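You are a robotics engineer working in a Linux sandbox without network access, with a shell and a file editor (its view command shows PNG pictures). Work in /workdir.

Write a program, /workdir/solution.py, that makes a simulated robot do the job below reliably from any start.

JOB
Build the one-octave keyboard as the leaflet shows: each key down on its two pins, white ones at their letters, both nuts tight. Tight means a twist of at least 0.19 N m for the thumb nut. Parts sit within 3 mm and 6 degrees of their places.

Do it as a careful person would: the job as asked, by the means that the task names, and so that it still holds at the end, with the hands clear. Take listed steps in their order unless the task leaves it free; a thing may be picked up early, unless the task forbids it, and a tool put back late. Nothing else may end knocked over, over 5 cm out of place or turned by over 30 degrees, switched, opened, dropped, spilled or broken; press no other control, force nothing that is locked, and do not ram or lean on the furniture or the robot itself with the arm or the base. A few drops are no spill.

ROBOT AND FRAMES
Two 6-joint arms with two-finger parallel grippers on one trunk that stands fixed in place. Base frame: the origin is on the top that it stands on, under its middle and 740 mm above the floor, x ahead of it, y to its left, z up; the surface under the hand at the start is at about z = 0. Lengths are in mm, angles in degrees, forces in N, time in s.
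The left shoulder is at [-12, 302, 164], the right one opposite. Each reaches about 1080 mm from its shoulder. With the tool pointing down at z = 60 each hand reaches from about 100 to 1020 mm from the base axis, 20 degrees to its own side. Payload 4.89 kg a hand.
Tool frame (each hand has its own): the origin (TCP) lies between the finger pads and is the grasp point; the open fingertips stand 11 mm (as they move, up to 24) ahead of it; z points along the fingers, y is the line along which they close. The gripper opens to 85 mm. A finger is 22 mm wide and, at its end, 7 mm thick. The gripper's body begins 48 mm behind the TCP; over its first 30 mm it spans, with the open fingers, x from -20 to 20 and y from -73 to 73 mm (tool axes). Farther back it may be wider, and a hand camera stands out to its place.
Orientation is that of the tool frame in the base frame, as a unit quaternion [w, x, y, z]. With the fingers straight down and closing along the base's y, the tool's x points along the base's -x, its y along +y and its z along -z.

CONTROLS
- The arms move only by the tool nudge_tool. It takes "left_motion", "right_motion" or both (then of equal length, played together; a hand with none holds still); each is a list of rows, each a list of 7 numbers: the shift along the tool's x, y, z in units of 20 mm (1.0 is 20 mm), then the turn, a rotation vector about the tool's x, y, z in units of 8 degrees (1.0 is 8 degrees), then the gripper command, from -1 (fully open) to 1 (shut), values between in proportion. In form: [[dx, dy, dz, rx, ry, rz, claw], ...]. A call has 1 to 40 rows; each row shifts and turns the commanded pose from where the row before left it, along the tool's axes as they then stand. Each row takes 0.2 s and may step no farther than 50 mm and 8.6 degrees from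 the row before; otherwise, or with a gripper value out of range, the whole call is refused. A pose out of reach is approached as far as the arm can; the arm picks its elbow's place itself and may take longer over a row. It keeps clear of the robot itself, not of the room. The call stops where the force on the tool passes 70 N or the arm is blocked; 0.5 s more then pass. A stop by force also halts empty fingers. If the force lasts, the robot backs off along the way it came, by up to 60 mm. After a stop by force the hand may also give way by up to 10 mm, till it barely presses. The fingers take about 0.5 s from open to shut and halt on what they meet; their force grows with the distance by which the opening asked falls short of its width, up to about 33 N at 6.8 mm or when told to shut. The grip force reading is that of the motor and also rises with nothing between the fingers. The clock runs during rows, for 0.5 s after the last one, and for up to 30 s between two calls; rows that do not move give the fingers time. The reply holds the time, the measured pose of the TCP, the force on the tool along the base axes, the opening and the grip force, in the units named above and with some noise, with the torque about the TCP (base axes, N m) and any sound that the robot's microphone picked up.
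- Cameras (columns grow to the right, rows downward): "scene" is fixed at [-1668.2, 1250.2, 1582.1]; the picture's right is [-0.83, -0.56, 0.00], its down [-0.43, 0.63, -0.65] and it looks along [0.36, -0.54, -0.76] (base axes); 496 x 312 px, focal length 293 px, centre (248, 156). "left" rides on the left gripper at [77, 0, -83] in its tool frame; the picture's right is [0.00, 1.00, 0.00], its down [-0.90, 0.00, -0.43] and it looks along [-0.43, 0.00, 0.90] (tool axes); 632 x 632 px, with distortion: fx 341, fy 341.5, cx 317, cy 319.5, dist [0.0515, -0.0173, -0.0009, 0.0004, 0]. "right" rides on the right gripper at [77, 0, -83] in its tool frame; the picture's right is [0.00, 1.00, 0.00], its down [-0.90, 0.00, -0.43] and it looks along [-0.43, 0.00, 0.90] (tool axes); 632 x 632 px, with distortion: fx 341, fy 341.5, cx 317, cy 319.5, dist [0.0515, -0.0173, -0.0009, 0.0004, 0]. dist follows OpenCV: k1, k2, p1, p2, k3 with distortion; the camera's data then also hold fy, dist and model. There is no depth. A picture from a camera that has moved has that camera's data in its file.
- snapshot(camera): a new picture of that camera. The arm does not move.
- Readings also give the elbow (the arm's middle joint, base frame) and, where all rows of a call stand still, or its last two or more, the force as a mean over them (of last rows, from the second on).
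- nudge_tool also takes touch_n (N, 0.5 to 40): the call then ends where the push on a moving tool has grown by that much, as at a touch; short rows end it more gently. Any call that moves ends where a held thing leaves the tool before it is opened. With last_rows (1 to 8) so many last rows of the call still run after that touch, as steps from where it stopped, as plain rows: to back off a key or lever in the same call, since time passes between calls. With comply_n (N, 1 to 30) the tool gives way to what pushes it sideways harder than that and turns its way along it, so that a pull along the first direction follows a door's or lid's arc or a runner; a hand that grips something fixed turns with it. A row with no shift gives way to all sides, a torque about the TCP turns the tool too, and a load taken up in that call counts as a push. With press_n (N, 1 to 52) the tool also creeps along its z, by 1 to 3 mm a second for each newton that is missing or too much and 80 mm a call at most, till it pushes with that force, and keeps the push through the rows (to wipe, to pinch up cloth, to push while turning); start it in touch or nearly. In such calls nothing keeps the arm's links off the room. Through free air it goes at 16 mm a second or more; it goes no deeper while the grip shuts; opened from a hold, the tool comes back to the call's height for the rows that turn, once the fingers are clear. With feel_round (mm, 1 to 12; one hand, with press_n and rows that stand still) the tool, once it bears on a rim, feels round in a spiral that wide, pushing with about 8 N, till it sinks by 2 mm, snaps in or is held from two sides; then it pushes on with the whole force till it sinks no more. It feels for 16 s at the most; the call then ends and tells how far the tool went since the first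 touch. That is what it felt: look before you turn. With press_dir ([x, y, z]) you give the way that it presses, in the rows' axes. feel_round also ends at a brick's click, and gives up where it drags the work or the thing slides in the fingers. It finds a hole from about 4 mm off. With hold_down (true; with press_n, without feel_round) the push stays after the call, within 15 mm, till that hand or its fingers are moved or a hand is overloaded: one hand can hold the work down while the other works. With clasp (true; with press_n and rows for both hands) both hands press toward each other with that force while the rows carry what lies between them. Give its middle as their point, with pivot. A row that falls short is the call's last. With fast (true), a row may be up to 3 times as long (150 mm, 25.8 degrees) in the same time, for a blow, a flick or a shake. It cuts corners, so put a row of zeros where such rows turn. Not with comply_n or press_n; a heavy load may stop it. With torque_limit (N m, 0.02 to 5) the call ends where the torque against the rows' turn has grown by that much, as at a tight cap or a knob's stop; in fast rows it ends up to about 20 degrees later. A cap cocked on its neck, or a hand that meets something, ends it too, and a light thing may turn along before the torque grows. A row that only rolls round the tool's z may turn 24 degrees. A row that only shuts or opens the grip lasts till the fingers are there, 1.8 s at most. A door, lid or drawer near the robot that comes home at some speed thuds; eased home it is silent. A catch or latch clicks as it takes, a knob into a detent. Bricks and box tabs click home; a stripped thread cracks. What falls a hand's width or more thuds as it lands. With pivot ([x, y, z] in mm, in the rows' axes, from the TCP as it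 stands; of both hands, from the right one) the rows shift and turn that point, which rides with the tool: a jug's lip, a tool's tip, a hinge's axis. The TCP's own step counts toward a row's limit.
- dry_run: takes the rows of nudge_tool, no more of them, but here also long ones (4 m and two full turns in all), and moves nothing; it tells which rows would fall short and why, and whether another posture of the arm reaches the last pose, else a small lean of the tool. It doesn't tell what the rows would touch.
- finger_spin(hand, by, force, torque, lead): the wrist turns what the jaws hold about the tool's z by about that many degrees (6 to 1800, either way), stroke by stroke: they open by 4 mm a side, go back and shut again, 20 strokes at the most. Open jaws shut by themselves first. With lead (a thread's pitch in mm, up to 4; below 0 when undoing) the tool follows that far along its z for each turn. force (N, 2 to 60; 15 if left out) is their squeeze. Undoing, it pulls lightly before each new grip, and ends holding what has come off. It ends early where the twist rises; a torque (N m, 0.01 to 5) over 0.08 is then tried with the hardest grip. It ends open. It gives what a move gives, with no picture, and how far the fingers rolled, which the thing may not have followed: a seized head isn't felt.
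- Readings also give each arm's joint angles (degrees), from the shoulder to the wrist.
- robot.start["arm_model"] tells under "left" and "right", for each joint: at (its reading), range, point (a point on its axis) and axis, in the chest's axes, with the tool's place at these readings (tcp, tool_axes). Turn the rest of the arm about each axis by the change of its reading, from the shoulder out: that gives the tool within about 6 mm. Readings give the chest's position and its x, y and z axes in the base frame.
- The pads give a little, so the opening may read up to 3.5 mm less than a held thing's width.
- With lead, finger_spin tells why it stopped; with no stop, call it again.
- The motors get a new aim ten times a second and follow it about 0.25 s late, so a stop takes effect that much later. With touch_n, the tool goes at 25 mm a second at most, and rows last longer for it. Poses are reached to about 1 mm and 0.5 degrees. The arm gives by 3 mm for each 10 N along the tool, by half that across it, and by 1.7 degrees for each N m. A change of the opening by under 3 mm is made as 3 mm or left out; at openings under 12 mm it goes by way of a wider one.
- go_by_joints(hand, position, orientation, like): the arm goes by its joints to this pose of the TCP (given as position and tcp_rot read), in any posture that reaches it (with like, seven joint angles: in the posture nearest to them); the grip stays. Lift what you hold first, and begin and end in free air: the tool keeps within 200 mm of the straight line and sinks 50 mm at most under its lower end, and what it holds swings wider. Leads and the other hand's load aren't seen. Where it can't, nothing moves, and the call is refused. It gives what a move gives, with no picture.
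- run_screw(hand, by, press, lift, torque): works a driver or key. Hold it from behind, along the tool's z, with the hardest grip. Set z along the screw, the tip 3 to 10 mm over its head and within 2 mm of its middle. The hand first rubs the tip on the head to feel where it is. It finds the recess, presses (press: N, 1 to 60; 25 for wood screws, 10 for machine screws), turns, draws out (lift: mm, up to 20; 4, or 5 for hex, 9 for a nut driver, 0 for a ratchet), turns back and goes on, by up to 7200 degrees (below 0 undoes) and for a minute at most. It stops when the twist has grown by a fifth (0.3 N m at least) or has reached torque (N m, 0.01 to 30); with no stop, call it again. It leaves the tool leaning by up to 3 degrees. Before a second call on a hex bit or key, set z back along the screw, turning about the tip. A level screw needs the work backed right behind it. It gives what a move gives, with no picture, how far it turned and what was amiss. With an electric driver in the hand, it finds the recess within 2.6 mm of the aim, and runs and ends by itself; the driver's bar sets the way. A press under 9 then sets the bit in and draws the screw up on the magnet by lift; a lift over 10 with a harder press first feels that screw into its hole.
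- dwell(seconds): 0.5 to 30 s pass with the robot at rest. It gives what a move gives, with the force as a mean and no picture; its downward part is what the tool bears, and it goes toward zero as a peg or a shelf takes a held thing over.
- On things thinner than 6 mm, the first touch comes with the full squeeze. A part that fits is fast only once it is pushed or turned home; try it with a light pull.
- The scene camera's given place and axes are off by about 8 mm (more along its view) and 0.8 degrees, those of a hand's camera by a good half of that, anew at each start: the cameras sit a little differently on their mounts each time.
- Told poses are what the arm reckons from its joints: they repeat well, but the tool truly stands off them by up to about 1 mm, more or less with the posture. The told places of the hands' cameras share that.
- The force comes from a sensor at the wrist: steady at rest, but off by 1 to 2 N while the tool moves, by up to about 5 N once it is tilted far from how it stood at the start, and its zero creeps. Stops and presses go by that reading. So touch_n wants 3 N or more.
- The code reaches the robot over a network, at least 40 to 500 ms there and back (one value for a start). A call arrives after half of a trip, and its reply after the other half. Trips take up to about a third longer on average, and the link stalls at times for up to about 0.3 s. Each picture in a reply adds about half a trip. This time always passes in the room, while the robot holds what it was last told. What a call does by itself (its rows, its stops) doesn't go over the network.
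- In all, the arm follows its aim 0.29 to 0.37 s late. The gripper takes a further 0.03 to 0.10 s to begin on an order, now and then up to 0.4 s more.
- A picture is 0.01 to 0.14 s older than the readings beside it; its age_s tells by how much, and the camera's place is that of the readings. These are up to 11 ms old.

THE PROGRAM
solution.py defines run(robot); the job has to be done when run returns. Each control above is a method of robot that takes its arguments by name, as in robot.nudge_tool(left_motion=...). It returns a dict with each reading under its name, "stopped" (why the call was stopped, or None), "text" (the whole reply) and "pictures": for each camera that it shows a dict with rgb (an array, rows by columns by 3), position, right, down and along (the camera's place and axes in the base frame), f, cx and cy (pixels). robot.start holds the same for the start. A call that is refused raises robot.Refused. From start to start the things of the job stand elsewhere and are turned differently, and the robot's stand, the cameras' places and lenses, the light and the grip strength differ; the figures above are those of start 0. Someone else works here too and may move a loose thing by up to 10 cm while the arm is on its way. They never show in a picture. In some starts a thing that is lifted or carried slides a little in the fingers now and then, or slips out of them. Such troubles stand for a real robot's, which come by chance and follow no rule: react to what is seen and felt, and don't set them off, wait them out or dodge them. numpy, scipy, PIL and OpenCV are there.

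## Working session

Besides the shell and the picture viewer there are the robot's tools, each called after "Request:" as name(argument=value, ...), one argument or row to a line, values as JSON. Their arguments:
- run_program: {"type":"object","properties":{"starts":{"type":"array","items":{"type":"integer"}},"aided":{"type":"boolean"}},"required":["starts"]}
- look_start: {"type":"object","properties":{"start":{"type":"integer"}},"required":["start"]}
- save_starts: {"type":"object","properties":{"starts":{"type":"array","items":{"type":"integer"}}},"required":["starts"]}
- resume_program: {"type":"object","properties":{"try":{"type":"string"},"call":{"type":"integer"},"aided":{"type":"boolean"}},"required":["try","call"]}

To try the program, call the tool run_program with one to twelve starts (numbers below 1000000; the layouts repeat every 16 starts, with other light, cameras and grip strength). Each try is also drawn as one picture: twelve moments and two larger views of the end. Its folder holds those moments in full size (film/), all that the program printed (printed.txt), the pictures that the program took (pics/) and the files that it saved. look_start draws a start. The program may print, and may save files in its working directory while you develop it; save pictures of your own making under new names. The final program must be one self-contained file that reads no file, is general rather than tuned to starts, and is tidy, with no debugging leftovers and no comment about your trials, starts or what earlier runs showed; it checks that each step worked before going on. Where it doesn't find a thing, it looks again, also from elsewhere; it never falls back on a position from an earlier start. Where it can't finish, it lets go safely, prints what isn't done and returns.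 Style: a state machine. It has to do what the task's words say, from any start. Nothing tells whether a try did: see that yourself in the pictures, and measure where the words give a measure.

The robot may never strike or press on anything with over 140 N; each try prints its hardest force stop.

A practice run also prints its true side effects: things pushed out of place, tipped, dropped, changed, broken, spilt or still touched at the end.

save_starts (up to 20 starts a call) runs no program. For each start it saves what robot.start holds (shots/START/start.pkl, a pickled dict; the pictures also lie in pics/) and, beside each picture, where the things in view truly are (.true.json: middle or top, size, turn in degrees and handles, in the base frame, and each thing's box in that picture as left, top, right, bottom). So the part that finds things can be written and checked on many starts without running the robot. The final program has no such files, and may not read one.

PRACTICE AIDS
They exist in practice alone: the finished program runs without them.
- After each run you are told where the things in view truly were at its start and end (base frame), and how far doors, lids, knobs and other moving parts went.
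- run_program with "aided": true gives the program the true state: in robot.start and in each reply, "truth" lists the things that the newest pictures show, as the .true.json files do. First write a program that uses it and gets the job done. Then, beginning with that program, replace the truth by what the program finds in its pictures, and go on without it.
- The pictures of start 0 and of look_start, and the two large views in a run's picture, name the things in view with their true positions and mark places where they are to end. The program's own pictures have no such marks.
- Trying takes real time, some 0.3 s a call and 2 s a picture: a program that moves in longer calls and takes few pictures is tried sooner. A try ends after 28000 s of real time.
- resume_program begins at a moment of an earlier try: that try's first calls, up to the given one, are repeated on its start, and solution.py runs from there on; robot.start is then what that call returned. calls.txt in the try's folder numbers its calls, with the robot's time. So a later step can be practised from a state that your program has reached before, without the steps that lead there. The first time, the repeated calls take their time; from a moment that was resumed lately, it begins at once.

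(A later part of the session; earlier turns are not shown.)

```bash
cd /workdir; sed -n 1,330p src/e_job.py
```

```text
# ---------------------------------------------------------------- seats and grips

class Seat:
    """A place on the frame and the shape of the part that goes there. Its guides' tips are at height entry."""

    def __init__(self, name, kind, place, entry):
        self.name, self.kind, self.shape, self.pose, self.entry = name, kind, SHAPES[kind], place, entry
        self.filled = self.down = self.tight = False
        self.spots = np.array([(x, self.shape.middle[1] * (x < 0), 0) for x in PRESS_AT[kind]])
        self.high_spot = None     # where to press on a part that is not down
        self.tries = self.slides = self.misses = self.presses = 0

    @property
    def done(self):
        return self.filled and self.down and (self.tight or self.kind != "nut")

    @property
    def wants_work(self):
        return not self.done and (self.presses < 4 or not self.filled)

    def heights(self, off):
        """How high the part stands at the spots where it may be pressed, if it is off its place by this pose."""
        return apply(off, self.spots)[:, 2]

    def takes(self, part, frame):
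        """Whether a part is on this seat's guides."""
        off = inv(frame.pose @ self.pose) @ part.pose
        ends = apply(off, [(-60, 0, 0), (60, 0, 0)]) if self.kind != "nut" else np.zeros((1, 3))
        return (part.shape is self.shape and norm(off[:2, 3]) < 3 and off[2, 3] < 8 and off[2, 2] > 0.98
                and abs(ends[:, 1]).max() < 3.5 and (off[0, 0] > 0 or self.kind not in KEYS))


def leaflet_order():
    return ([Seat("the felt rail", "felt rail", pose(PEG_X, 0, BOARD_Z, 90), PEG_Z)]
            + [Seat(f"the key {note} sharp", "sharp", pose(0, y, KEY_Z), PIN_Z) for note, y in zip("CDFGA", SHARP_Y)]
            + [Seat(f"the key {note}", note, pose(0, TAIL_Y[note], KEY_Z), PIN_Z) for note in NOTES]
            + [Seat("the stop rail", "stop rail", pose(STUD_X, 0, POST_Z, 90), STUD_Z)]
            + [Seat(f"the {name} nut", "nut", pose(STUD_X, side * STUD_Y, RAIL_Z), STUD_Z)
               for name, side in (("left", 1), ("right", -1))])


def grips(shape, for_seat):
    """Ways to hold a part, as tool poses in its frame, each with a cost."""
    heights, turns = {3: 0}, {0: 0, 180: 0}     # of the fingertips over the part's underside
    tilts = (0, 12, -12, 24, -24) if for_seat else (0, 12, -12, 24, -24, 36, -36)
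    if shape.kind == "nut":
        spots, turns = {0: 0}, {turn: 0 for turn in range(-165, 181, 15)}
        heights, tilts = (heights, (0,)) if for_seat else ({3: 0, 8: 30}, tilts)
    elif not for_seat:
        spots = {x: 0.2 * abs(x - 25 * (shape.kind in KEYS)) for x in range(-72, int(shape.high[0]) - 12, 12)}
        heights = {3: 0, shape.height - 8: 15, shape.height - 5: 50}
    elif shape.kind in KEYS:
        spots, turns = {62: 0, 78: 10, 40: 12, 22: 20, 95: 30}, {0: 0, 180: 30}
        heights = {7: 0} if shape.kind in NOTES else heights
    else:
        spots = {12: 0, -12: 0, 40: 15, -40: 15, 70: 40, -70: 40}
    for x, height, turn, tilt in itertools.product(spots, heights, turns, tilts):
        if for_seat and shape.kind.endswith("rail") and (x > 0) != (turn == 180):     # the camera is to see a hole
            continue
        sink = abs(np.sin(np.radians(tilt))) * (height < 6)     # a low grip is by the pads' lower corners
        grip = pose(x, 0, height + 5 * sink, turn, tilt) @ pose(-6 * np.sign(tilt * sink), 0, fingertip(shape.width)) @ DOWN
        if finger_gap(grip, shape.opening, [Thing(shape, np.eye(4))]) > 2:
            yield spots[x] + heights[height] + turns[turn] + 3 * abs(tilt), grip


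class Take:
    """A way to take a part up. The closing fingers roll the part about its length by this angle."""

    def __init__(self, arm, part, grip, roll):
        self.arm, self.part, self.grip = arm, part, grip
        self.opening = part.shape.opening + round(abs(roll) / 4)
        axis = pose(z=part.shape.height / 2)
        self.approach = axis @ pose(roll=roll) @ inv(axis) @ grip

    @property
    def tool(self):
        return self.part.pose @ self.approach

    @property
    def near(self):
        """Where the hand has a close look before it goes down."""
        return self.tool @ pose(z=-36)


def finger_gap(tool, opening, things):
    points = apply(tool, hand_points(opening))
    return min([thing.gaps(points).min() for thing in things if norm(thing.middle - tool[:3, 3]) < 330] + [50])


def room_round(part, things):
    points = apply(part.pose, part.shape.hull)
    return min([thing.gaps(points).min() for thing in things if norm(thing.middle - part.middle) < 400] + [50])


def let_go_pose(kind, place, grip):
    """Where a part is when it is let go. A white key leans nose down, with the fingers over its neighbours."""
    if kind not in NOTES:
        return place
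    place = place @ pose(pitch=-2.5)
    lowest = apply(place @ grip, hand_points(12))[:, 2].min()
    return raised(place, max(0.0, KEY_Z + 17.5 - lowest))


def cheapest(options, count=1):
    """Of options that begin with their cost, those that cost least and can be taken, without it."""
    return [option[1:] for option in sorted(options, key=lambda option: option[0])[:count] if option[0] < 1000]


# ---------------------------------------------------------------- the job

STEREO = ((0, -70), (0, 70), (85, 0))
PECKS = ((0, 0), (0, 0), (1.1, 0), (-1.1, 0), (0, 1.1), (0, -1.1))     # offsets for a part that misses its guides


class Job:
    """The state machine. Each state is a method that returns the next one."""

    def __init__(self, robot):
        self.rig = Rig(robot, self.around)
        self.seats = leaflet_order()
        self.frame = None     # with the parts that are on it
        self.loose = []     # the parts whose places are known
        self.lost = []     # the parts that have to be found again, where they last were
        self.berths = []     # places on the table where a part may be laid
        self.snags = []     # places where a grasp has failed
        self.seat = self.arm = self.part = self.take = self.goal = None

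    # -- what is known of the room

    def around(self, part=None):
        return [thing for thing in (self.frame, *self.loose) if thing not in (None, part)]

    def has(self, kind):
        return any(part.kind == kind for part in self.loose)

    def lacks(self, kind):
        return sum(part.kind == kind for part in self.loose) < sum(seat.kind == kind and not seat.filled for seat in self.seats)

    def standing_up(self):
        return [seat for seat in self.seats if seat.filled and not seat.down and seat.wants_work]

    def laid_out(self):
        """The frame and the long parts that lie upright on the table."""
        return [thing for thing in self.around() if thing.kind not in ("nut", "key") and not thing.astray]

    def lose(self, part):
        self.loose.remove(part)
        self.lost.append(part)

    def fill(self, seat, filled=True):
        seat.filled, seat.down, seat.tight = filled, False, False
        self.frame = Thing(assembly([seat for seat in self.seats if seat.filled]), self.frame.pose)

    def follow_frame(self, views, before=()):
        """Keeps the frame's pose up to date. Returns its pose as this camera sees it."""
        seen, others = Thing(SHAPES["frame"], self.frame.pose), [*before, *self.loose]
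        quality, share = fit(views, seen, [self.frame, *others], NUDGED, (8, 5, 3, 2))
        log("frame", quality, share, to_step(inv(self.frame.pose) @ seen.pose)[[0, 1, 2, 5]])
        if quality < 0.5:
            seen, shifts = Thing(self.frame.shape, self.frame.pose), range(-105, 106, 3)
            if find_near(views, seen, others, shifts, shifts, range(-12, 13, 2)) < max(0.55, quality + 0.15):
                return self.frame.pose
            log("FRAME MOVED", to_step(inv(self.frame.pose) @ seen.pose))
        self.frame.pose = pose(*seen.pose[:2, 3], 0, yaw_of(seen.pose))
        return seen.pose

    def scan(self, x, y):
        """Brings the list of loose parts up to date with one picture."""
        view, = self.rig.look_around(x, y, 320)
        fixed = [self.frame] + [part for part in self.loose if part.astray]
        self.loose = merged(view, [part for part in self.loose if not part.astray], fixed) + fixed[1:]
        self.rig.make_room(self.laid_out())
        log("scan", x, y, view.tool[:2, 3], [*map(int, self.rig.wall.values())], " ".join("%s(%d,%d)" % (p.kind, *p.middle[:2]) for p in self.loose))

    def seek(self, kind, x, y):
        """Looks from three sides for a part, however it may lie near this place. Returns whether it is found."""
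        views = self.rig.look_around(x, y, 230, STEREO)
        log("seek", kind, x, y); save_seek(self, kind, views)
        if np.hypot(*(self.frame.middle[:2] - (x, y))) < 200:
            self.follow_frame(views)
        for other in list(self.loose):
            if support(views, other, self.around(other))[1] > 0.6:
                if fit(views, other, self.around(other), reaches=(5, 3, 2))[0] < 0.5:
                    log("gone", other.kind, other.middle)
                    self.lose(other)
        found = False
        for view in views:
            for part in find_parts(view, self.around()):
                if self.lacks(part.kind) and lies_flat(views, part, self.around()):
                    log("flat", part.kind, part.middle)
                    self.loose.append(part)
                    found |= part.kind == kind
        self.rig.make_room(self.laid_out())
        seats = [seat for seat in self.seats if seat.kind == kind and not seat.filled]
        part = None if found else find_stray(views, kind, self.around(), [self.frame.pose @ seat.pose for seat in seats])
        log("found", part and (part.shape.roll, part.middle, to_step(part.pose)[3:]))
        seat = part and next((seat for seat in seats if seat.takes(part, self.frame)), None)
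        if seat:
            self.fill(seat)
        elif part:
            self.loose.append(part)
        return found or part is not None

    def calibrate(self, arm):
        """Finds the true mount of an arm's camera from four views of the frame."""
        centre = apply(self.frame.pose, (-15, 0, 0))
        out = centre[:2] - arm.base[:2]
        x, y = arm.base[:2] + out * min(1.0, 800 / norm(out))
        views = []
        for dx, dy, z, yaw in ((-20, 0, 160, 0), (-10, -20, 160, 70), (75, 0, 130, 0), (-10, 20, 160, -70)):
            tools = [pose(x + dx, y + dy, z, yaw * share) @ DOWN for share in (1, 0.7, 0.4)]
            arm.opening = 60
            self.rig.travel(arm, min(tools, key=lambda tool: self.rig.strain(arm, tool)))
            views.append(arm.look())
        quality, _ = fit(views, self.frame, reaches=(22, 15, 10, 6, 4, 2.5, 2), calibrate=True)
        log("calibrated", arm.name, quality, to_step(arm.mount), self.frame.pose[:3, 3], yaw_of(self.frame.pose))
        if quality < 0.75:
            arm.mount[:] = np.eye(4)
            raise Trouble("the frame is not where it was seen")

    # -- planning

    def takes(self, part, for_seat):
        """Ways to take a part up, each with its cost. Near a wall the hand may lean aside."""
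        others, level = self.around(part), -np.degrees(np.arctan2(part.pose[2, 1], part.pose[2, 2]))
        leans = {0: 0} if part.kind == "nut" else {0: 0, 10: 30, -10: 30, 20: 80, -20: 80}
        for (cost, grip), arm in itertools.product(grips(part.shape, for_seat), self.rig.arms):
            for lean, extra in leans.items():
                take = Take(arm, part, grip, np.clip(level + lean, -20, 20))
                tool = take.tool
                gap = min(finger_gap(tool, take.opening, others), 4 * apply(tool, hand_points(take.opening))[:, 2].min() - 4)
                if gap > 0.5:
                    load = Thing(part.shape, inv(grip))
                    extra += 8 * max(0, 5 - gap) + max(self.rig.strain(arm, tool), self.rig.strain(arm, take.near))
                    extra += min(60, self.rig.strain(arm, arm.lifted(tool, load), load))
                    snags = sum(apart(tool, snag) < 15 for snag in self.snags)
                    yield cost + extra + 100 * snags + 0.1 * norm(part.middle - arm.base), take
                    if extra < 40 or abs(tool[1, 3]) < self.rig.wall[np.sign(tool[1, 3]) or 1] - 150:
                        break

    def ways_to_seat(self, part):
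        """Ways to take a part up and onto the seat: cost, take and the part's goal on the frame."""
        for cost, take in self.takes(part, True):
            arm, grip = take.arm, take.grip
            turns = ([turn - yaw_of(grip) for turn in (0, 60, -60)] if part.kind == "nut"
                     else [0] if part.kind in KEYS else [0, 180])
            for goal in (self.seat.pose @ pose(yaw=turn) for turn in turns if cost < 1000):
                end = let_go_pose(part.kind, self.frame.pose @ goal, grip) @ grip
                if finger_gap(end, part.shape.opening, [Thing(SHAPES["frame"], self.frame.pose)]) > 2:
                    turning = abs(wrap(yaw_of(end) - yaw_of(take.tool))) + abs(yaw_of(end))
                    yield cost + self.rig.strain(arm, end) + 0.1 * norm(end[:3, 3] - arm.base) + 0.05 * turning, take, goal

    def feasible(self, take, goal):
        arm, shape, grip = take.arm, take.part.shape, take.grip
        load, arm.opening = Thing(shape, inv(grip)), take.opening
        end = self.rig.parking(arm) if goal is None else let_go_pose(shape.kind, self.frame.pose @ goal, grip) @ grip
        self.rig.park(self.rig.other(arm))
        try:
            self.rig.way(arm, end, load, lead=self.rig.way(arm, take.near) + [take.tool, None])
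        except Trouble:
            return False
        return True

    def free_places(self, shape):
        """Places on the table with room for a part: cost and pose."""
        for berth, yaw in itertools.product(self.berths, (0, 180)):
            place = berth @ pose(yaw=yaw) @ pose(-shape.middle[0])
            room = room_round(Thing(shape, place), self.around())
            if room > 6:
                yield (3 * max(0, 35 - room) + 20 * max(0, 13 - room) + 0.1 * abs(yaw_of(place)) + 0.1 * abs(berth[1, 3])
                       + 0.2 * abs(berth[0, 3] - self.frame.middle[0])), place

    def meetings(self, giver, shape):
        """Ways for the other hand to take a part over so that it then lies as shape does: cost, tool poses, grip."""
        taker, load = self.rig.other(giver), giver.load
        grip, change = inv(load.pose), load.shape.turn @ inv(shape.turn)
        holds = [(cost, hold) for cost, hold in grips(shape, False)
                 if hold[2, 2] < -0.999 and hold[2, 3] < 4 + fingertip(shape.width) and abs(hold[0, 3] - grip[0, 3]) > 47]
        holds = [hold for hold, in cheapest(holds, 2)]
        for (place,), yaw in itertools.product(cheapest(self.free_places(shape), 24)[::4], range(0, 360, 20)):
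            middle = apply(place, shape.middle)
            part = pose(*middle[:2], CARRY_Z + 25, yaw, 0, wrap(shape.roll - load.shape.roll) / 2) @ pose(*-load.shape.middle)
            for hold in holds if giver.side * part[1, 2] > 0.5 else ():
                giving, taking = part @ grip, part @ change @ hold
                yield (self.rig.strain(giver, giving, load) + self.rig.strain(taker, taking) + 0.1 * abs(middle[1])
                       + 50 * abs(part[0, 2]) + 0.05 * (abs(yaw_of(giving)) + abs(yaw_of(taking))), giving, taking, hold)

    # -- states

    def survey(self):
        """Finds the frame, calibrates the cameras on it and finds the parts beside it."""
        right, left = self.rig.arms
        best = 0.0
        for x, y in ((330, -280), (330, -100), (330, -460), (330, 100), (230, -200), (450, -200)):
            frame, quality = find_frame(*self.rig.look_around(x, y, 320, arms=None if y > 0 else [right]))
            log("frame", quality, frame and frame.pose[:3, 3])
            if quality > best:
                self.frame, best = frame, quality
            if best > 0.75:
                break
        if best < 0.55:
            raise Trouble("the frame was not found")
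        y = self.frame.pose[1, 3]
        self.rig.make_room([self.frame])
        for arm, offsets in ((right, (-180, -360)), (left, (200, 380))):
            self.calibrate(arm)
            for dy in offsets:
                self.scan(310, y + dy)
        ys = [thing.middle[1] for thing in self.laid_out()]
        self.berths = [pose(*thing.middle[:2], 0, yaw_of(thing.pose)) for thing in self.laid_out()]
        self.berths += [pose(self.frame.middle[0] + dx, y) for dx in (0, -30) for y in np.arange(min(ys), max(ys), 12.0)]
        return self.choose

    def choose(self):
        """Decides what comes next."""
        if not self.berths:
            return self.survey
        seat = self.seat = next((seat for seat in self.seats if seat.wants_work), None)
        if seat is None:
            return None
        log("=====", seat.name, self.rig.readings["time"]); save_state(self)
        seat.tries += 1
        if seat.tries > 30:
            return None
        if self.lost:
            return self.locate
        if seat.filled:
            return self.tighten if seat.kind == "nut" and not seat.tight else self.inspect
        return self.plan if self.has(seat.kind) else self.search
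```

```bash
cd /workdir; sed -n 330,640p src/e_job.py; cat dev/x_nokeys.py dev/x_data.py dev/mock.py dev/rt.py
```

```text
        return self.plan if self.has(seat.kind) else self.search

    def locate(self):
        """Finds a part that has fallen or has been moved."""
        part = self.lost[0]
        for dx, dy in ((0, 0), (0, -140), (0, 140), (-130, 0), (110, 0))[:dev_seeks()]:
            if not self.lacks(part.kind) or self.seek(part.kind, part.middle[0] + dx, part.middle[1] + dy):
                break
        self.lost.remove(part)
        return self.choose

    def search(self):
        """Looks all over the table for a part that has not been seen."""
        kind, y = self.seat.kind, self.frame.pose[1, 3]
        spots = [(x, y + dy) for x in (330, 200) for dy in (0, -200, 200, -400, 400)] + [(450, y + 300), (450, y - 300)]
        if kind in KEYS:
            first = [apply(part.pose, (-70, 0, 0))[:2] for part in self.loose if part.kind == "key"]
        else:
            first = [(200, -150), (200, 100), (130, -250), (130, 200)]
        for spot in first + spots:
            self.scan(*spot)
            if self.has(kind):
                return self.choose
        self.loose = [part for part in self.loose if part.kind != "key"]
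        if not any(self.seek(kind, *spot) for spot in first + spots):
            self.seat.tries += 15
        return self.choose

    def plan(self):
        """Chooses a hand and a grip. A part that lies astray is first laid upright on the table."""
        strays = sorted((part for part in self.loose if part.astray), key=lambda part: -part.middle[2])
        parts = strays[:1] or [part for part in self.loose if part.kind == self.seat.kind]
        direct = (way for part in parts if not part.astray for way in self.ways_to_seat(part))
        detours = ((cost, take, None) for part in parts for cost, take in self.takes(part, False))
        for ways in (direct, detours):
            for take, goal in cheapest(ways, 16):
                if self.feasible(take, goal):
                    self.arm, self.part, self.take, self.goal = take.arm, take.part, take, goal
                    log("plan", self.arm.name, self.part.kind, self.part.middle, to_step(take.grip @ DOWN), goal is None, to_step(take.approach @ inv(take.grip))[3])
                    return self.pick
        self.part = parts[0]
        return self.drag

    def drag(self):
        """Draws a part, with the shut fingers on its top, away from what keeps them off its sides."""
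        part, options = self.part, []
        others, shape = self.around(part), part.shape
        room = room_round(part, others)
        for x, angle in itertools.product([0] if part.kind == "nut" else range(-60, 101, 20), range(0, 360, 45)):
            way = pose(yaw=angle)[:3, 0]
            if min(room_round(Thing(shape, part.pose @ pose(*way * far)), others) for far in (8, 25)) < min(room, 3) - 1.5:
                continue
            top = max(box[5] for box in shape.boxes if box[0] - 11 < x < box[1] + 11)
            for turn in (0, 180):
                tool = part.pose @ pose(x, 3 * way[1], top + 2 + fingertip(0), turn) @ DOWN
                gain = finger_gap(part.pose @ pose(*way * 25) @ pose(x, 0, 3 + fingertip(shape.width)) @ DOWN, shape.opening, others)
                options += [(self.rig.strain(arm, tool) - 10 * min(gain, 12) + 0.2 * abs(x) + 0.1 * norm(part.middle - arm.base)
                             + 100 * sum(apart(tool, snag) < 15 for snag in self.snags), arm, tool, part.pose[:3, :3] @ way)
                            for arm in self.rig.arms if finger_gap(tool, 0, others) > 1]
        self.lose(part)
        for arm, tool, way in cheapest(options, 16):
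            if self.rig.reaches(arm, tool @ pose(z=-12)):
                log("drag", arm.name, tool[:3, 3], way)
                self.snags.append(tool)
                self.press_at(arm, tool, [(way @ tool[:3, :3])[:2] * 4] * 7, 6)
                break
        return self.choose

    def press_at(self, arm, tool, shifts, force):
        arm.opening = 0
        self.rig.travel(arm, tool @ pose(z=-12))
        arm.move(tool @ pose(z=2), step=4, touch_n=4)
        arm.rub(shifts, force)
        arm.back_off(25)

    def pick(self):
        """Looks at the part from close by, takes it and lifts it."""
        arm, part, take = self.arm, self.part, self.take
        self.rig.travel(arm, take.near)
        before, view = part.pose, arm.look()
        self.lose(part)
        if part.astray:
            quality, _ = fit([view], part, self.around(), reaches=(6, 4, 2.5))
        else:
            quality = find_near([view], part, self.around(), range(-12, 13, 2), range(-6, 7, 2), (-3, 0, 3))
        log("pre-grasp", quality, to_step(inv(before) @ part.pose)[[0, 1, 5]])
        self.snags += [take.tool] * int(part.astray)
        if quality < (0.45 if part.astray else 0.65) or apart(part.pose, before) > 15:
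            raise Trouble("the part is not where it was seen")
        tool = take.tool
        try:
            if not arm.move(tool @ pose(z=-24), tool, step=6, touch_n=6):
                raise Trouble("the fingers met something")
            arm.grasp(part.shape, take.grip)
            if part.pose[2, 3] > 5 and not arm.move(raised(arm.aim, 30), step=5, touch_n=15):
                raise Trouble("the part is stuck")
        except Trouble:
            self.snags.append(tool)
            if arm.load:
                arm.let_go()
            arm.back_off(30)
            raise
        self.lost.remove(part)
        arm.move(*halting(self.rig.ascent(arm, arm.aim, arm.load)))
        if self.goal is not None:
            return self.carry
        arm.see_load(arm.look(), self.around())
        return self.hand_over if part.shape.roll else self.put_down

    def hand_over(self):
        """Passes a part that has rolled over to the other hand, which takes it a quarter turn nearer to upright."""
        giver, taker = self.arm, self.rig.other(self.arm)
        roll = giver.load.shape.roll
        shapes = [rolled(giver.load.kind, new) for new in dev_rolls((90, 270) if roll == 180 else (0,))]
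        taker.opening = round(shapes[0].width + 24)
        for giving, taking, hold, shape in cheapest(((*way, shape) for shape in shapes for way in self.meetings(giver, shape)), 10):
            with suppress(Trouble):
                giver_path = self.rig.way(giver, giving, giver.load)
                taker_path = self.rig.way(taker, taking @ pose(z=-90), idle=giving)
                break
        else:
            raise Trouble("the hands cannot meet")
        log("meeting", giving[:3, 3], yaw_of(giving), yaw_of(taking), hold[0, 3])
        giver.move(*giver_path)
        taker.move(*taker_path, taking @ pose(z=-35))
        try:
            dev_look(taker)
            if not taker.move(taking, step=6, touch_n=8):
                raise Trouble("the fingers met something")
            taker.grasp(shape, hold)
            log("forces", self.rig.readings["left_force"], self.rig.readings["right_force"])
            giver.let_go()
            self.arm = taker
        finally:
            self.rig.other(self.arm).back_off(100)
        return self.put_down

    def put_down(self):
        """Lays the held part on the table: back where it was, or else where there is room."""
        arm = self.arm
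        shape, grip = arm.load.shape, inv(arm.load.pose)
        places = [*self.free_places(shape), *([] if self.goal is None else [(-50, self.part.pose)])]
        options = ((cost + self.rig.strain(arm, place @ grip, arm.load) + 0.1 * norm(place[:3, 3] - arm.base), place)
                   for cost, place in places)
        for place, in cheapest(options, 8):
            tool = raised(place, -shape.low[2]) @ grip
            if self.rig.reaches(arm, raised(tool, 30)):
                self.rig.travel(arm, raised(tool, 30))
                arm.move(raised(tool, 16), tool, step=4, touch_n=5)
                arm.let_go()
                (self.lost if shape.roll else self.loose).append(Thing(shape, place))
                log("put down", shape.kind, shape.roll, apply(place, shape.middle), arm.tool[2, 3] - tool[2, 3])
                arm.back_off(30)
                return self.choose
        raise Trouble("there is no room to put the part down")

    def carry(self):
        """Brings the part over its seat, and sees how it sits in the fingers and where the frame is."""
        arm, seat, grip = self.arm, self.seat, self.take.grip
        end = let_go_pose(seat.kind, self.frame.pose @ self.goal, grip)
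        self.rig.travel(arm, arm.lifted(end @ grip, arm.load))
        dev_drop(self)
        view, frame = arm.look(), self.frame.pose
        quality = arm.see_load(view, [self.frame])
        slide = to_step(grip @ arm.load.pose)
        log("in hand", quality, slide, arm.width)
        if quality < 0.6 - 0.05 * seat.slides or abs(slide[2]) > 5 or abs(slide[4]) > 5:
            seat.slides += 1
            raise Trouble("the part has slid in the fingers")
        self.follow_frame([view], [arm.carried])
        return self.insert if apart(self.frame.pose, frame) < 6 else self.carry

    def insert(self):
        """Lowers the part onto its guides."""
        arm, seat = self.arm, self.seat
        grip = inv(arm.load.pose)
        end = let_go_pose(seat.kind, self.frame.pose @ self.goal, grip) @ pose(*PECKS[seat.misses % len(PECKS)])
        if seat.kind in NOTES:     # its nose goes in a little to the right, clear of the key before it
            shy = end @ pose(yaw=0.5 + dev_bias(seat))
            arm.settle(raised(shy, 29) @ grip)
            if arm.move(raised(shy, 18) @ grip, step=4, touch_n=8):
                arm.move(raised(end, 16) @ grip, end @ grip, step=4, touch_n=8)
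        else:
            arm.settle(raised(end, seat.entry + 5 - end[2, 3]) @ grip)
            arm.move(end @ grip, step=4, touch_n=8)
        if seat.kind == "nut" and arm.carried.pose[2, 3] > STUD_Z - 2.5:
            arm.rub([(0, 0)] * 2, 8, feel_round=3)
        quality = arm.see_load(arm.look(), [self.frame])
        heights = seat.heights(inv(end) @ arm.carried.pose)
        log("down", to_step(inv(end) @ arm.carried.pose), heights, quality, self.rig.readings[arm.name + "_force"], self.rig.readings[arm.name + "_ft_torque"])
        if quality < 0.45 or heights.max() > (STUD_Z - 2.5 - RAIL_Z if seat.kind == "nut" else 9):
            seat.misses += 1
            arm.move(raised(arm.aim, 30), step=8)
            if seat.misses % 3:
                return self.carry
            raise Trouble("the part does not go onto its guides")
        self.fill(seat)
        if seat.kind == "nut":
            arm.load = None
            return self.spin
        arm.let_go()
        arm.back_off(25)
        return self.inspect

    def inspect(self):
        """Looks at the keyboard from both sides and sees which parts are down on their seats."""
        views = self.rig.look_around(*apply(self.frame.pose, (15, 0, 0))[:2], 200, ((0, 80), (0, -80)))
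        frame = self.follow_frame(views)
        filled = [seat for seat in self.seats if seat.filled]
        for seat in filled:
            place = frame @ seat.pose
            part, rest = Thing(seat.shape, place), Thing(assembly([s for s in filled if s is not seat]), frame)
            quality, share = fit(views, part, [rest], SEATED, (7, 4, 2.5))
            heights = seat.heights(inv(place) @ part.pose)
            if not seat.down or heights.max() > 1.5 or quality < 0.6: log("check", seat.name, quality, share, to_step(inv(place) @ part.pose), heights)
            if share < 0.25 and seat.down:
                continue
            if quality < 0.4 or not seat.takes(part, self.frame):
                self.fill(seat, False)
                self.lost.append(part)
                continue
            seat.down = heights.max() < 2.8
            seat.high_spot = seat.spots[heights.argmax()] + (0, 0, heights.max())
        return self.press if not self.lost and self.standing_up() else self.choose

    def press(self):
        """Presses a part down where it stands up, with a small rub that lets it find its guides."""
        seat = min(self.standing_up(), key=lambda seat: seat.high_spot[0])
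        seat.presses += 1
        if seat.kind == "nut":
            seat.tight = False
            return self.choose
        x, y, height = seat.high_spot
        top = max(box[5] for box in seat.shape.boxes if box[0] < x < box[1])
        tools = [self.frame.pose @ seat.pose @ pose(x, y, height + top + fingertip(0), turn) @ DOWN for turn in (0, 180)]
        for arm, tool in cheapest((self.rig.strain(arm, tool) + 0.1 * apart(arm.tool, tool) + 0.1 * abs(yaw_of(tool)), arm, tool)
                                  for arm in self.rig.arms for tool in tools):
            log("press", seat.name, seat.high_spot)
            self.press_at(arm, tool, [(0, -2.5), (0, 0), (0, 2.5), (0, 2), (0, 0), (2, -2), (-4, 0), (2, 0), (0, 0)], 4)
        return self.inspect

    def tighten(self):
        """Puts the open fingers round a nut that is on its stud."""
        seat = self.seat
        nut = Thing(seat.shape, self.frame.pose @ seat.pose)
        fit(self.rig.look_around(*nut.middle[:2], 200, STEREO[:2]), nut, freedom=SEATED, reaches=(7, 4, 2.5))
        for take, in cheapest(self.takes(nut, True)):
            self.arm, self.arm.opening = take.arm, take.opening
            self.rig.travel(self.arm, raised(take.tool, 20))
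            if self.arm.move(take.tool, step=4, touch_n=6):
                return self.spin
        raise Trouble("the fingers cannot get round the nut")

    def spin(self):
        """Runs the nut down till the twist has risen."""
        arm, seat = self.arm, self.seat
        for _ in range(5):
            reply = self.rig.call("finger_spin", hand=arm.name, by=1800, force=15, torque=0.3, lead=1.0)
            log({k: v for k, v in reply.items() if not k.startswith(("left", "right", "chest", "text", "truth"))}, arm.tool[:3, 3], arm.width)
            if reply["stopped"]:
                break
        seat.tight = "rose to the torque" in (reply["stopped"] or "")
        arm.opening, arm.aim = max(arm.width, seat.shape.opening), arm.tool
        arm.back_off(30)
        return self.inspect

    def recover(self):
        """Takes stock after a step that did not work."""
        for arm in self.rig.arms:
            if arm.load and not arm.holds():
                log("DROPPED at", arm.tool[:3, 3], arm.width)
                self.lost.append(arm.carried)
                arm.let_go()
        return self.put_down if self.arm and self.arm.load else self.choose

    def let_down(self):
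        """Lowers the held part onto what is below it and lets go."""
        arm = self.arm
        try:
            arm.move(raised(arm.aim, -arm.points(arm.aim, arm.load)[:, 2].min()), step=5, touch_n=5)
        finally:
            self.lost.append(arm.carried)
            arm.let_go()
        arm.back_off(30)
        return self.choose

    def run(self):
        state, troubles = self.survey, 0     # troubles since a step last worked
        state = resumed(self) or state
        while state and troubles < 8:
            try:
                last, state = state, state()
                troubles *= last in (self.recover, self.choose)
            except (Trouble, self.rig.robot.Refused) as trouble:
                log("TROUBLE", trouble)
                troubles += 1
                state = self.let_down if troubles > 2 and self.arm and self.arm.load else self.recover
        for arm in self.rig.arms:
            try:
                self.rig.park(arm)
            except Trouble as trouble:
                print("The hand is not parked:", trouble)
        left = [seat.name for seat in self.seats if not seat.done]
        print("Not done: " + ", ".join(left) if left else "The keyboard is built.")


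def run(robot):
    Job(robot).run()

_order = leaflet_order
def leaflet_order(): return [s for s in _order() if s.kind not in KEYS]


# ---- data run: drops on purpose, and forced hand-overs
_Z = [328.5, 337.9, 298.4, 350.0, 330.5, 318.3, 270.2, 284.1, 311.8, 297.6, 306.5, 329.1, 327.9, 287.9, 283.1, 285.5]
_S = dict(n=None, force=None, skipped=set())
_init = Job.__init__
def _job_init(self, robot):
    _init(self, robot)
    n = _S["n"] = int(np.argmin(abs(np.array(_Z) - robot.start["left_position"][2]))); _S["rng"] = np.random.default_rng(n); log("start", n)
    _S["rolls"] = {11: {"the key C sharp": [270], "the key C": [90], "the felt rail": [90]}, 12: {"the key F": [90, 180], "the stop rail": [270], "the key D sharp": [90, 180]}}.get(n, {})
Job.__init__ = _job_init
def dev_seeks(): return 1
def dev_rolls(r):
    f, _S["force"] = _S["force"], None
    return r if f is None else (f,)
def dev_look(arm): arm.look()
def dev_bias(seat): return -1.4 * (_S["n"] in (4, 10) and seat.kind in ("D", "F") ) + 1.0 * (_S["n"] == 4 and seat.kind == "E")
_plan, _pick, _carry, _locate, _choose = Job.plan, Job.pick, Job.carry, Job.locate, Job.choose
def plan(self):
    nxt = _plan(self)
    if _S["rolls"].get(self.seat.name) and nxt == self.pick:
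        self.goal = None; _S["force"] = _S["rolls"][self.seat.name].pop(0)
    return nxt
def pick(self):
    nxt = _pick(self)
    return self.hand_over if _S["force"] is not None else nxt
def carry(self):
    n, rng, arm, i = _S["n"], _S["rng"], self.arm, self.seats.index(self.seat)
    if n in (1, 8, 13): drop, f = i > 0 and rng.random() < 0.7 or (i == 0 and n != 1), rng.choice([0, 0.15, 0.4, 0.7, 1.0], p=[.3, .25, .15, .15, .15])
    elif n in (4, 10): drop, f = i in (10, 12, 14, 15) or (i == 13 and n == 4), (1.0 if i in (10, 14) else 0.6)
    else: drop = False
    if not drop: return _carry(self)
    end = arm.lifted(self.frame.pose @ self.goal @ self.grip, arm.load)
    path = [p for p in self.rig.way(arm, arm.aim, end, arm.load) if p is not None]
    at = path[int(f * (len(path) - 1))] @ pose(roll=rng.uniform(-35, 35) * (f < 1 or rng.random() < .5))
    self.rig.travel(arm, arm.lifted(at, arm.load))
    log("INJECT", self.seat.name, f); part = arm.carried; arm.load = None; arm.set_opening(part.shape.width + 25); self.lost.append(part)
    return self.choose
def locate(self):
    kind = self.lost[0].kind
    nxt = _locate(self)
    if not self.has(kind):
        for seat in self.seats:
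            if seat.kind == kind and not seat.filled and seat not in _S["skipped"]: _S["skipped"].add(seat); break
    elif kind == "sharp" and self.seat.kind == "sharp": _S["skipped"].add(self.seat)
    return nxt
Seat.done = property(lambda s: s in _S["skipped"] or s.tries > 8 or s.filled and s.down and (s.tight or s.kind != "nut"))
def search(self):
    if self.seat.kind in KEYS: self.seat.tries += 9; return self.choose
    for spot in [(200, -150), (200, 100), (130, -250), (130, 200)]:
        self.scan(*spot)
        if self.has(self.seat.kind): return self.choose
    self.seat.tries += 9
    return self.choose
Job.plan, Job.pick, Job.carry, Job.locate, Job.search = plan, pick, carry, locate, search
"""Kinematic mock: tests the state machine and the planner, with vision replaced by the truth."""
import sys,pickle,glob,json,time,os
os.chdir('/tmp')
exec(''.join(open(f).read() for f in sorted(glob.glob('/workdir/src/[a-e]_*.py'))+['/workdir/dev/hook.py']))
VERBOSE=len(sys.argv)>3
LOG=[]
def log(*a):
    LOG.append(' '.join(str(round(float(x),1)) if isinstance(x,(float,np.floating)) else str(x) for x in a))
    if VERBOSE and not LOG[-1].startswith(('  ','frame','check','width','in hand','down','pre-')): print(LOG[-1][:170])
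save_state=lambda j:None; save_seek=lambda *a:None
LAY=pickle.load(open('/workdir/dev/layouts.pkl','rb'))
class V:
    def __init__(s,t): s.tool=t
class Robot:
    class Refused(Exception): pass
    def __init__(s,n):
        s.start=pickle.load(open(f'/workdir/shots/{n}/start.pkl','rb')); s.r={k:v for k,v in s.start.items() if k!='pictures'}; s.job=None; s.rows=0; s.worst=[1e9]*3
    def nudge_tool(s,left_motion=None,right_motion=None,**o):
        h='left' if left_motion else 'right'; rows=left_motion or right_motion; arm=[a for a in s.job.rig.arms if a.name==h][0]; T=arm.tool
        assert 1<=len(rows)<=40
        for r in rows:
            assert norm(r[:3])*20<=50 and norm(r[3:6])*8<=8.6, r
            T=T@from_step(np.array(r[:6])*(20,20,20,8,8,8)); s.rows+=1
            g=s.job.rig.gaps(arm,T,arm.load,s.job.rig.other(arm).tool); s.worst=np.minimum(s.worst,g)
            if (g[1]<20 or g[0]<6) and VERBOSE: print('    TIGHT',h,T[:3,3].round(),round(yaw_of(T)),np.round(g))
        q=Rotation.from_matrix(T[:3,:3]).as_quat(); w=(1-rows[-1][6])*42.5
        f=sys._getframe(4)
        if f.f_code.co_name=='grasp': w=f.f_locals['shape'].width
        elif arm.load: w=arm.load.shape.width
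        s.r={**s.r,h+'_position':list(T[:3,3]),h+'_tcp_rot':[q[3],*q[:3]],h+'_gripper_width':w,'stopped':None,'time':s.rows*.2,'text':''}
        return s.r
    def dry_run(s,left_motion=None,right_motion=None):
        h='left' if left_motion else 'right'; rows=left_motion or right_motion; arm=[a for a in s.job.rig.arms if a.name==h][0]; T=arm.tool; s.dry=getattr(s,'dry',0)+1
        assert 1<=len(rows)<=40
        s.far=max(getattr(s,'far',0),sum(norm(r[:3])*20 for r in rows))
        for r in rows:
            T=T@from_step(np.array(r[:6])*(20,20,20,8,8,8))
            if s.job.rig.gaps(arm,T,None,s.job.rig.other(arm).tool)[1]<24: return {'text':'short'}
        return {'text':'every row is in reach'}
    def finger_spin(s,**k): return {**s.r,'stopped':'the twist at the wrist rose to the torque asked for'}
Arm.look=lambda s:V(s.tool)
fit=lambda *a,**k:(1.,1.); support=lambda *a,**k:(1.,1.); find_in_hand=lambda *a:1.; find_near=lambda *a:1.; merged=lambda v,k,o:k+FIRST(); find_parts=lambda *a:[]
def trial(n,seed):
    global find_frame,FIRST,table_edge,find_stray,dev_drop
    rng=np.random.default_rng(seed); L=LAY[n]; robot=Robot(n); job=Job(robot); robot.job=job; LOG.clear()
    find_frame=lambda v:(Thing(SHAPES['frame'],L['frame']),1.); first=[Thing(SHAPES[k],p) for k,p in L['parts']]
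    def FIRST():
        r=first[:]; first.clear(); return r
    def dev_drop(job):
        if seed and rng.random()<.25 and job.seat.kind!='nut':
            job.origin=job.part.pose; job.rig.readings[job.arm.name+'_gripper_width']=0; raise Trouble('dropped')
    def find_stray(views,kind,others,hints):
        if hasattr(job,'dragged'): p=job.dragged; del job.dragged; return p
        if hasattr(job,'laid'): p=job.laid; del job.laid; return p
        sh=rolled(kind,int(rng.choice([0,90,180,270])))
        for _ in range(200):
            if rng.random()<.3: p=job.frame.pose@pose(rng.normal(0,20),rng.normal(0,50),rng.uniform(40,65),rng.normal(0,20),rng.normal(0,8),rng.normal(0,10))
            else: p=job.origin@pose(rng.normal(0,15),rng.normal(0,20),-sh.low[2],rng.normal(0,8))
            t=Thing(sh,p)
            if room_round(t,others)>0 and abs(t.middle[1])<job.rig.wall[-1]-46: return t
    pa=Job.press_at
    def press_at(s,arm,tool,shifts,force):
        pa(s,arm,tool,shifts,force); s.dragged=Thing(s.part.shape,pose(*(tool[:3,:2]@np.sum(shifts,0)))@s.part.pose)
    job.press_at=press_at.__get__(job)
    pd=Job.put_down
    def put_down(s):
        r=pd(s)
        if s.lost: s.laid=s.lost[-1]
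        return r
    job.put_down=put_down.__get__(job)
    if os.environ.get('NOKEYS'): job.seats=[x for x in job.seats if x.kind not in KEYS]
    t=time.process_time(); job.run()
    c=lambda w:sum(l.startswith(w) for l in LOG)
    print(' start',n,seed,'rows',robot.rows,'gaps',robot.worst.round(),'cpu',round(time.process_time()-t),'drops',c('DROPPED'),'meet',c('meeting'),'drag',c('drag'),'dry',robot.dry,c('dry'),int(robot.far),'put',[l.split()[2] for l in LOG if l.startswith('put down')],'lean',[(l.split()[2],l.split()[-1]) for l in LOG if l.startswith('plan') and abs(float(l.split()[-1]))>1],[l[8:] for l in LOG if l.startswith('TROUBLE') and 'dropped' not in l],flush=True)
if __name__=='__main__':
    for n in eval(sys.argv[1]):
        for seed in eval(sys.argv[2]): trial(n,seed)
import sys,pickle,glob,time,re,os
sys.path.insert(0,'/workdir/dev')
from show import sheet
exec(''.join(open(f).read() for f in sorted(glob.glob('/workdir/src/[a-e]_*.py'))))
np.set_printoptions(suppress=True,linewidth=200,precision=2)
log=lambda *a:None
def tool(rep,h):
    T=pose(*rep[h+'_position']); q=rep[h+'_tcp_rot']; T[:3,:3]=Rotation.from_quat([*q[1:],q[0]]).as_matrix(); return T
class Run:
    def __init__(s,name):
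        s.d=f'/workdir/runs/{name}'; s.start,s.calls=pickle.load(open(s.d+'/calls.pkl','rb')); s.mount={'left':np.eye(4),'right':np.eye(4)}; s.frame={}
        s.log=open(s.d+'/log.txt').read()
        for h,m,f,y in re.findall(r'calibrated (\w+) \S+ \[(.*?)\] \[(.*?)\] (\S+)',s.log): s.mount[h]=from_step(np.array(m.split(),float)); s.frame[h]=pose(*map(float,f.split()),float(y))
        s.pics=sorted((f for f in glob.glob(s.d+'/pics/*.png') if not os.path.basename(f).startswith('000')),key=lambda f:int(os.path.basename(f).split('_')[0]))
        s.snaps=[i+1 for i,c in enumerate(s.calls) if c[0]=='snapshot']
    def readings(s,n):
        return next((c[2] for c in s.calls[:n][::-1] if 'time' in c[2] and 'left_position' in c[2]),s.start)
    def view(s,n):
        c=s.calls[n-1]; h=c[1]['camera']; p=dict(c[2]['pictures'][h]); p['rgb']=cv2.imread(s.pics[s.snaps.index(n)])[:,:,::-1]; r=s.readings(n)
        return View(p,tool(r,h),r[h+'_gripper_width'],s.mount[h])
def draw(v,things,sc=1.,others=(),mask=True):
    im=v.rgb.astype(np.uint8).copy()
    if mask: im[v.free<.5]=im[v.free<.5]*.8+(0,0,40)
    im=cv2.resize(im,None,fx=sc,fy=sc,interpolation=cv2.INTER_CUBIC)
    for t in things:
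        m=Match(v,t,[o for o in others if o is not t],2.5)
        if len(m.points):
            for u,ok in zip((v.project(apply(t.pose,m.points))+.5)*sc-.5,m.found&(abs(m.offset)<1.3)): cv2.circle(im,tuple(int(x*16) for x in u),16,(0,255,255) if ok else (255,0,255),-1,cv2.LINE_AA,4)
    return im
def truth(r,n,name=None,near=None):
    T=r.calls[n-1][2].get('truth') or []
    T=[t for t in T if (name is None or name in t['name'])]
    if near is not None: T=sorted(T,key=lambda t:norm(np.array(t['centre'])-near))[:1]
    return [(t['name'],t['centre'],t['yaw'],t['tilt'],t['foot_top_z']) for t in T]
if __name__=='__main__':
    r=Run(sys.argv[1]); ns=[int(a) for a in sys.argv[2].split(',')]
    sheet([draw(r.view(n),[],mask=False) for n in ns],min(3,len(ns)),'/workdir/v/s1.png',float(sys.argv[3]) if len(sys.argv)>3 else 1)
```

```bash
cd /workdir; ls runs | tail -12; grep -n "=====.*nut" -A14 runs/019_start223/log.txt | cut -c1-260 | head -60; echo; grep -n "=====.*nut" -A16 runs/019_start219/log.txt | cut -c1-260 | head -70
```

```text
016_start8
017_start102
017_start108
017_start110
017_start111
018_start0
019_start213
019_start214
019_start215
019_start219
019_start220
019_start223
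36:114 ===== the left nut 143.6
37-116 plan right nut [171.19 -35.02   6.5 ] [ 0.    0.   27.07  0.   -0.    0.  ] False 0.0
38-119 pre-grasp 0.97 [-1.02  1.49  0.03]
39-121 width 26.0
40-125 in hand 0.97 [ 0.7   0.31  0.   -0.   -0.   -0.  ] 26.0
41-125 frame 0.96 0.34 [-0.28  0.68  0.13  0.04]
42-126   miss [ 0.03  0.31  0.07 -0.   -0.11  0.32]
43-127   miss [ 0.03  0.21 -0.43 -0.   -0.11  0.32]
44-128   miss [-0.07  0.22  0.07 -0.   -0.11 -0.25]
45-129 stopped: stopped in row 4 (right hand): the force on the tool changed by as much as was asked; the commanded pose now lies on the row's line, as far along as the tool got
46-130 down [ 1.17 -0.2   5.94  0.   -0.23  0.25] [5.94] 0.97 [0.0, 0.8, -0.4] [-0.08, -0.09, -0.01]
47-131 {'stopped': None, 'time': 225.9, 'head pan, tilt': [-17.0, 68.3], 'fingers rolled': 1020.0, 'strokes': 7, 'pictures': {}} [395.1 -90.2  95.8] 38.7
48-132 {'stopped': None, 'time': 286.5, 'head pan, tilt': [-17.0, 68.3], 'fingers rolled': 900.0, 'strokes': 6, 'pictures': {}} [394.  -89.9  93.1] 39.3
49-133 {'stopped': 'the twist at the wrist rose to the torque asked for', 'time': 355.5, 'head pan, tilt': [-17.0, 68.3], 'fingers rolled': 596.0, 'strokes': 8, 'pictures': {}} [394.3 -88.8  90.9] 38.4
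50-142 frame 0.94 0.6 [-0.82  0.69 -0.28  0.49]
--
52:142 ===== the right nut 362.3
53-144 plan right nut [151.08  25.81   6.5 ] [ 0.    0.   27.07  0.   -0.    0.  ] False -0.0
54-147 pre-grasp 1.0 [-0.83  1.69  1.47]
55-149 width 25.6
56-153 in hand 1.0 [ 0.04 -0.28  0.    0.   -0.   -0.  ] 25.6
57-153 frame 0.79 0.33 [-0.15 -0.17 -0.07 -0.01]
58-154   miss [-0.17 -0.18  0.67  0.12  0.23 -0.23]
59-155   miss [-0.27 -0.18  0.17  0.12  0.11  0.23]
60-156 stopped: stopped in row 4 (right hand): the force on the tool changed by as much as was asked; the commanded pose now lies on the row's line, as far along as the tool got
61-157 down [-0.05 -0.    6.93 -0.11 -0.   -0.12] [6.93] 0.97 [-0.5, 0.4, 0.9] [-0.06, -0.02, 0.02]
62-158 {'stopped': None, 'time': 444.9, 'head pan, tilt': [-17.0, 68.3], 'fingers rolled': 1050.0, 'strokes': 7, 'pictures': {}} [ 386.8 -289.5   96.8] 38.4
63-159 {'stopped': None, 'time': 506.0, 'head pan, tilt': [-17.0, 68.3], 'fingers rolled': 900.0, 'strokes': 6, 'pictures': {}} [ 385.8 -290.3   93. ] 38.4
64-160 {'stopped': None, 'time': 577.1, 'head pan, tilt': [-17.0, 68.3], 'fingers rolled': 778.0, 'strokes': 7, 'pictures': {}} [ 384.  -291.1   91.3] 38.4
65-161 {'stopped': None, 'time': 648.7, 'head pan, tilt': [-17.0, 68.3], 'fingers rolled': 845.0, 'strokes': 8, 'pictures': {}} [ 381.3 -292.    91.6] 38.4
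66-162 {'stopped': None, 'time': 716.2, 'head pan, tilt': [-17.0, 68.3], 'fingers rolled': 723.0, 'strokes': 6, 'pictures': {}} [ 379.5 -293.3   91. ] 38.4
--
70:171 ===== the right nut 722.4
71-183 {'stopped': None, 'time': 811.5, 'head pan, tilt': [-17.0, 68.3], 'fingers rolled': 723.0, 'strokes': 9, 'pictures': {}} [ 377.4 -292.8   91.4] 38.4
72-184 {'stopped': 'the twist at the wrist rose to the torque asked for', 'time': 859.6, 'head pan, tilt': [-17.0, 68.3], 'fingers rolled': 462.0, 'strokes': 6, 'pictures': {}} [ 376.1 -296.    91.3] 38.4
73-193 frame 0.91 0.6 [-1.53 -2.44 -0.34 -1.08]
74-193 check the stop rail 0.88 0.7 [-0.35  0.25  2.65 -0.69 -0.1  -0.2 ] [2.51 2.78]
75-195 cpu 25.63

45:138 ===== the left nut 192.7
46-140 plan left nut [112.86  -8.16   6.5 ] [  0.     0.    27.07  -0.    -0.   -45.  ] False -0.0
47-143 pre-grasp 0.95 [0.11 2.71 1.48]
48-145 width 25.8
49-149 in hand 0.96 [-0.6   0.32  0.   -0.   -0.   -0.  ] 25.8
50-149 frame 0.89 0.28 [-0.32  0.37  0.46  0.04]
51-150   miss [ 0.56  0.13 -0.63 -0.12 -0.11 -0.25]
52-151   miss [ 0.46  0.04 -0.23 -0.12 -0.11 -0.25]
53-152 stopped: stopped in row 5 (left hand): the force on the tool changed by as much as was asked; the commanded pose now lies on the row's line, as far along as the tool got
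54-153 down [-0.43  0.24  8.13 -0.24  0.08 -0.1 ] [8.13] 0.96 [0.6, 0.0, 1.5] [0.02, 0.07, 0.02]
55-154 {'stopped': None, 'time': 280.1, 'fingers rolled': 1090.0, 'strokes': 7, 'pictures': {}} [380.3  21.   99.1] 39.1
56-155 {'stopped': None, 'time': 343.1, 'fingers rolled': 900.0, 'strokes': 6, 'pictures': {}} [379.6  21.9  96.3] 39.1
57-156 {'stopped': 'the twist at the wrist rose to the torque asked for', 'time': 376.5, 'fingers rolled': 181.0, 'strokes': 4, 'pictures': {}} [379.1  22.2  96.1] 39.5
58-165 frame 0.93 0.53 [-0.67  1.72 -0.11  0.72]
59-165 check the left nut 0.95 1.0 [-0.03  0.21  0.95  0.1  -0.28  0.  ] [0.95]
60:165 ===== the right nut 383.9
61-169 plan right nut [68.07 58.16  6.5 ] [   0.      0.     27.07   -0.     -0.   -135.  ] False -0.0
62-172 pre-grasp 1.0 [ 0.07  1.87 -3.01]
63-174 width 25.5
64-178 in hand 0.68 [-0.11  1.46 -2.81 -3.54  3.52  0.  ] 25.1
65-178 frame 0.74 0.3 [-0.89 -0.79 -0.75  0.25]
66-179   miss [ 0.06  0.24 -0.01 -0.23 -0.29 -0.09]
67-180   miss [ 0.09  0.24 -0.31 -0.11  0.17 -0.08]
68-181 stopped: stopped in row 4 (right hand): the force on the tool changed by as much as was asked; the commanded pose now lies on the row's line, as far along as the tool got
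69-182 rub stopped in row 2 (right hand): it sank and bears again, or is held from two sides; the commanded pose is now the measured one [ 380.4 -176.9  104.3] .0, 163.9]
70-chest axes: [[1.0, 0.0, 0.0], [0.0, 1.0, 0.0], [0.0, 0.0, 1.0]]
71-stopped in row 2 (right hand): it sank and bears again, or is held from two sides; the commanded pose is now the measured one
72-183 down [ 0.25  0.52  8.59 -0.05  0.69  0.1 ] [8.59] 1.0 [0.7, -0.2, 0.0] [-0.04, -0.02, 0.02]
73-184 stopped: stopped in row 4 (right hand): the held thing left the tool; the commanded pose is now the measured one
74-184 TROUBLE the right arm was stopped or has lost its load
75-184 DROPPED at [ 380.2 -176.7  134.5] 0.0
76:185 ===== the right nut 429.6
77-197 seek nut 376.35 -178.08
78-197 frame 0.81 0.54 [ 0.45 -1.67  0.06 -0.15]
79-197 found (0, array([ 398.38, -210.92,    3.43]), array([0.69, 0.33, 0.01]))
80:197 ===== the right nut 437.8
81-199 plan right nut [ 398.38 -210.92    3.43] [  0.    -5.    31.54   9.42   9.42 -89.64] True -0.69
82-202 pre-grasp 0.65 [-0.12  0.86 -0.  ]
83-204 width 25.8
84-211 put down nut 0 [334.05 319.01   6.5 ] -0.03
85:212 ===== the right nut 469.9
86-216 plan left nut [334.05 319.01   6.5 ] [ 0.    0.   27.07  0.   -0.    0.  ] False 0.0
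87-219 pre-grasp 0.73 [-1.74  1.67  6.63]
88-221 width 25.5
89-225 in hand 0.53 [-1.72 -0.05  2.05 -0.    9.39 -0.  ] 25.5
90-225 TROUBLE the part has slid in the fingers
91-229 stopped: stopped in row 9 (left hand): the force on the tool changed by as much as was asked; the commanded pose now lies on the row's line, as far along as the tool got
92-230 put down nut 0 [337.21 322.58   6.5 ] 2.04
93:231 ===== the right nut 507.7
94-233 plan left nut [337.21 322.58   6.5 ] [   0.      0.     27.07   -0.     -0.   -165.  ] False 0.0
95-236 pre-grasp 0.81 [ 1.81 -0.09 -0.  ]
96-238 width 25.8
97-242 in hand 0.56 [0.25 0.1  0.   0.   0.   0.  ] 25.8
98-242 frame 0.94 0.23 [ 0.17  1.6   0.36 -0.18]
99-243   miss [ 0.12  0.26  0.27  0.23  0.11 -0.18]
100-244   miss [-0.08  0.26 -0.73  0.12  0.11 -0.18]
101-246 down [  2.91   0.68   0.44   3.   -10.88   0.16] [0.44] 0.54 [0.2, 1.0, 0.8] [-0.04, 0.03, 0.02]
102-247 {'stopped': None, 'time': 600.2, 'fingers rolled': 1100.0, 'strokes': 7, 'pictures': {}} [ 376.5 -177.9   91.4] 38.8
103-248 {'stopped': None, 'time': 663.0, 'fingers rolled': 900.0, 'strokes': 6, 'pictures': {}} [ 376.8 -179.1   91.2] 38.8
104-249 {'stopped': None, 'time': 725.5, 'fingers rolled': 900.0, 'strokes': 6, 'pictures': {}} [ 377.6 -178.6   91.1] 38.8
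105-250 {'stopped': None, 'time': 788.5, 'fingers rolled': 900.0, 'strokes': 6, 'pictures': {}} [ 376.8 -177.8   90.9] 38.4
106-251 {'stopped': None, 'time': 850.5, 'fingers rolled': 900.0, 'strokes': 6, 'pictures': {}} [ 376.9 -178.6   90.5] 38.4
107-260 frame 0.93 0.52 [ 0.12 -0.28 -0.12 -0.13]
108-260 check the right nut 0.69 1.0 [ 0.1  -0.46 -2.87  0.02 -0.27  0.  ] [-2.87]
109:260 ===== the right nut 862.6
110-274 {'stopped': None, 'time': 944.4, 'fingers rolled': 940.0, 'strokes': 6, 'pictures': {}} [ 376.8 -179.1   92.3] 38.8
111-275 {'stopped': None, 'time': 1006.6, 'fingers rolled': 900.0, 'strokes': 6, 'pictures': {}} [ 377.1 -179.1   92.5] 38.4
112-276 {'stopped': None, 'time': 1069.0, 'fingers rolled': 900.0, 'strokes': 6, 'pictures': {}} [ 377.7 -179.5   93.1] 38.4
113-277 {'stopped': None, 'time': 1131.2, 'fingers rolled': 900.0, 'strokes': 6, 'pictures': {}} [ 377.7 -179.2   93.2] 38.4
114-278 {'stopped': None, 'time': 1193.6, 'fingers rolled': 900.0, 'strokes': 6, 'pictures': {}} [ 377.3 -179.    93.5] 38.4
```

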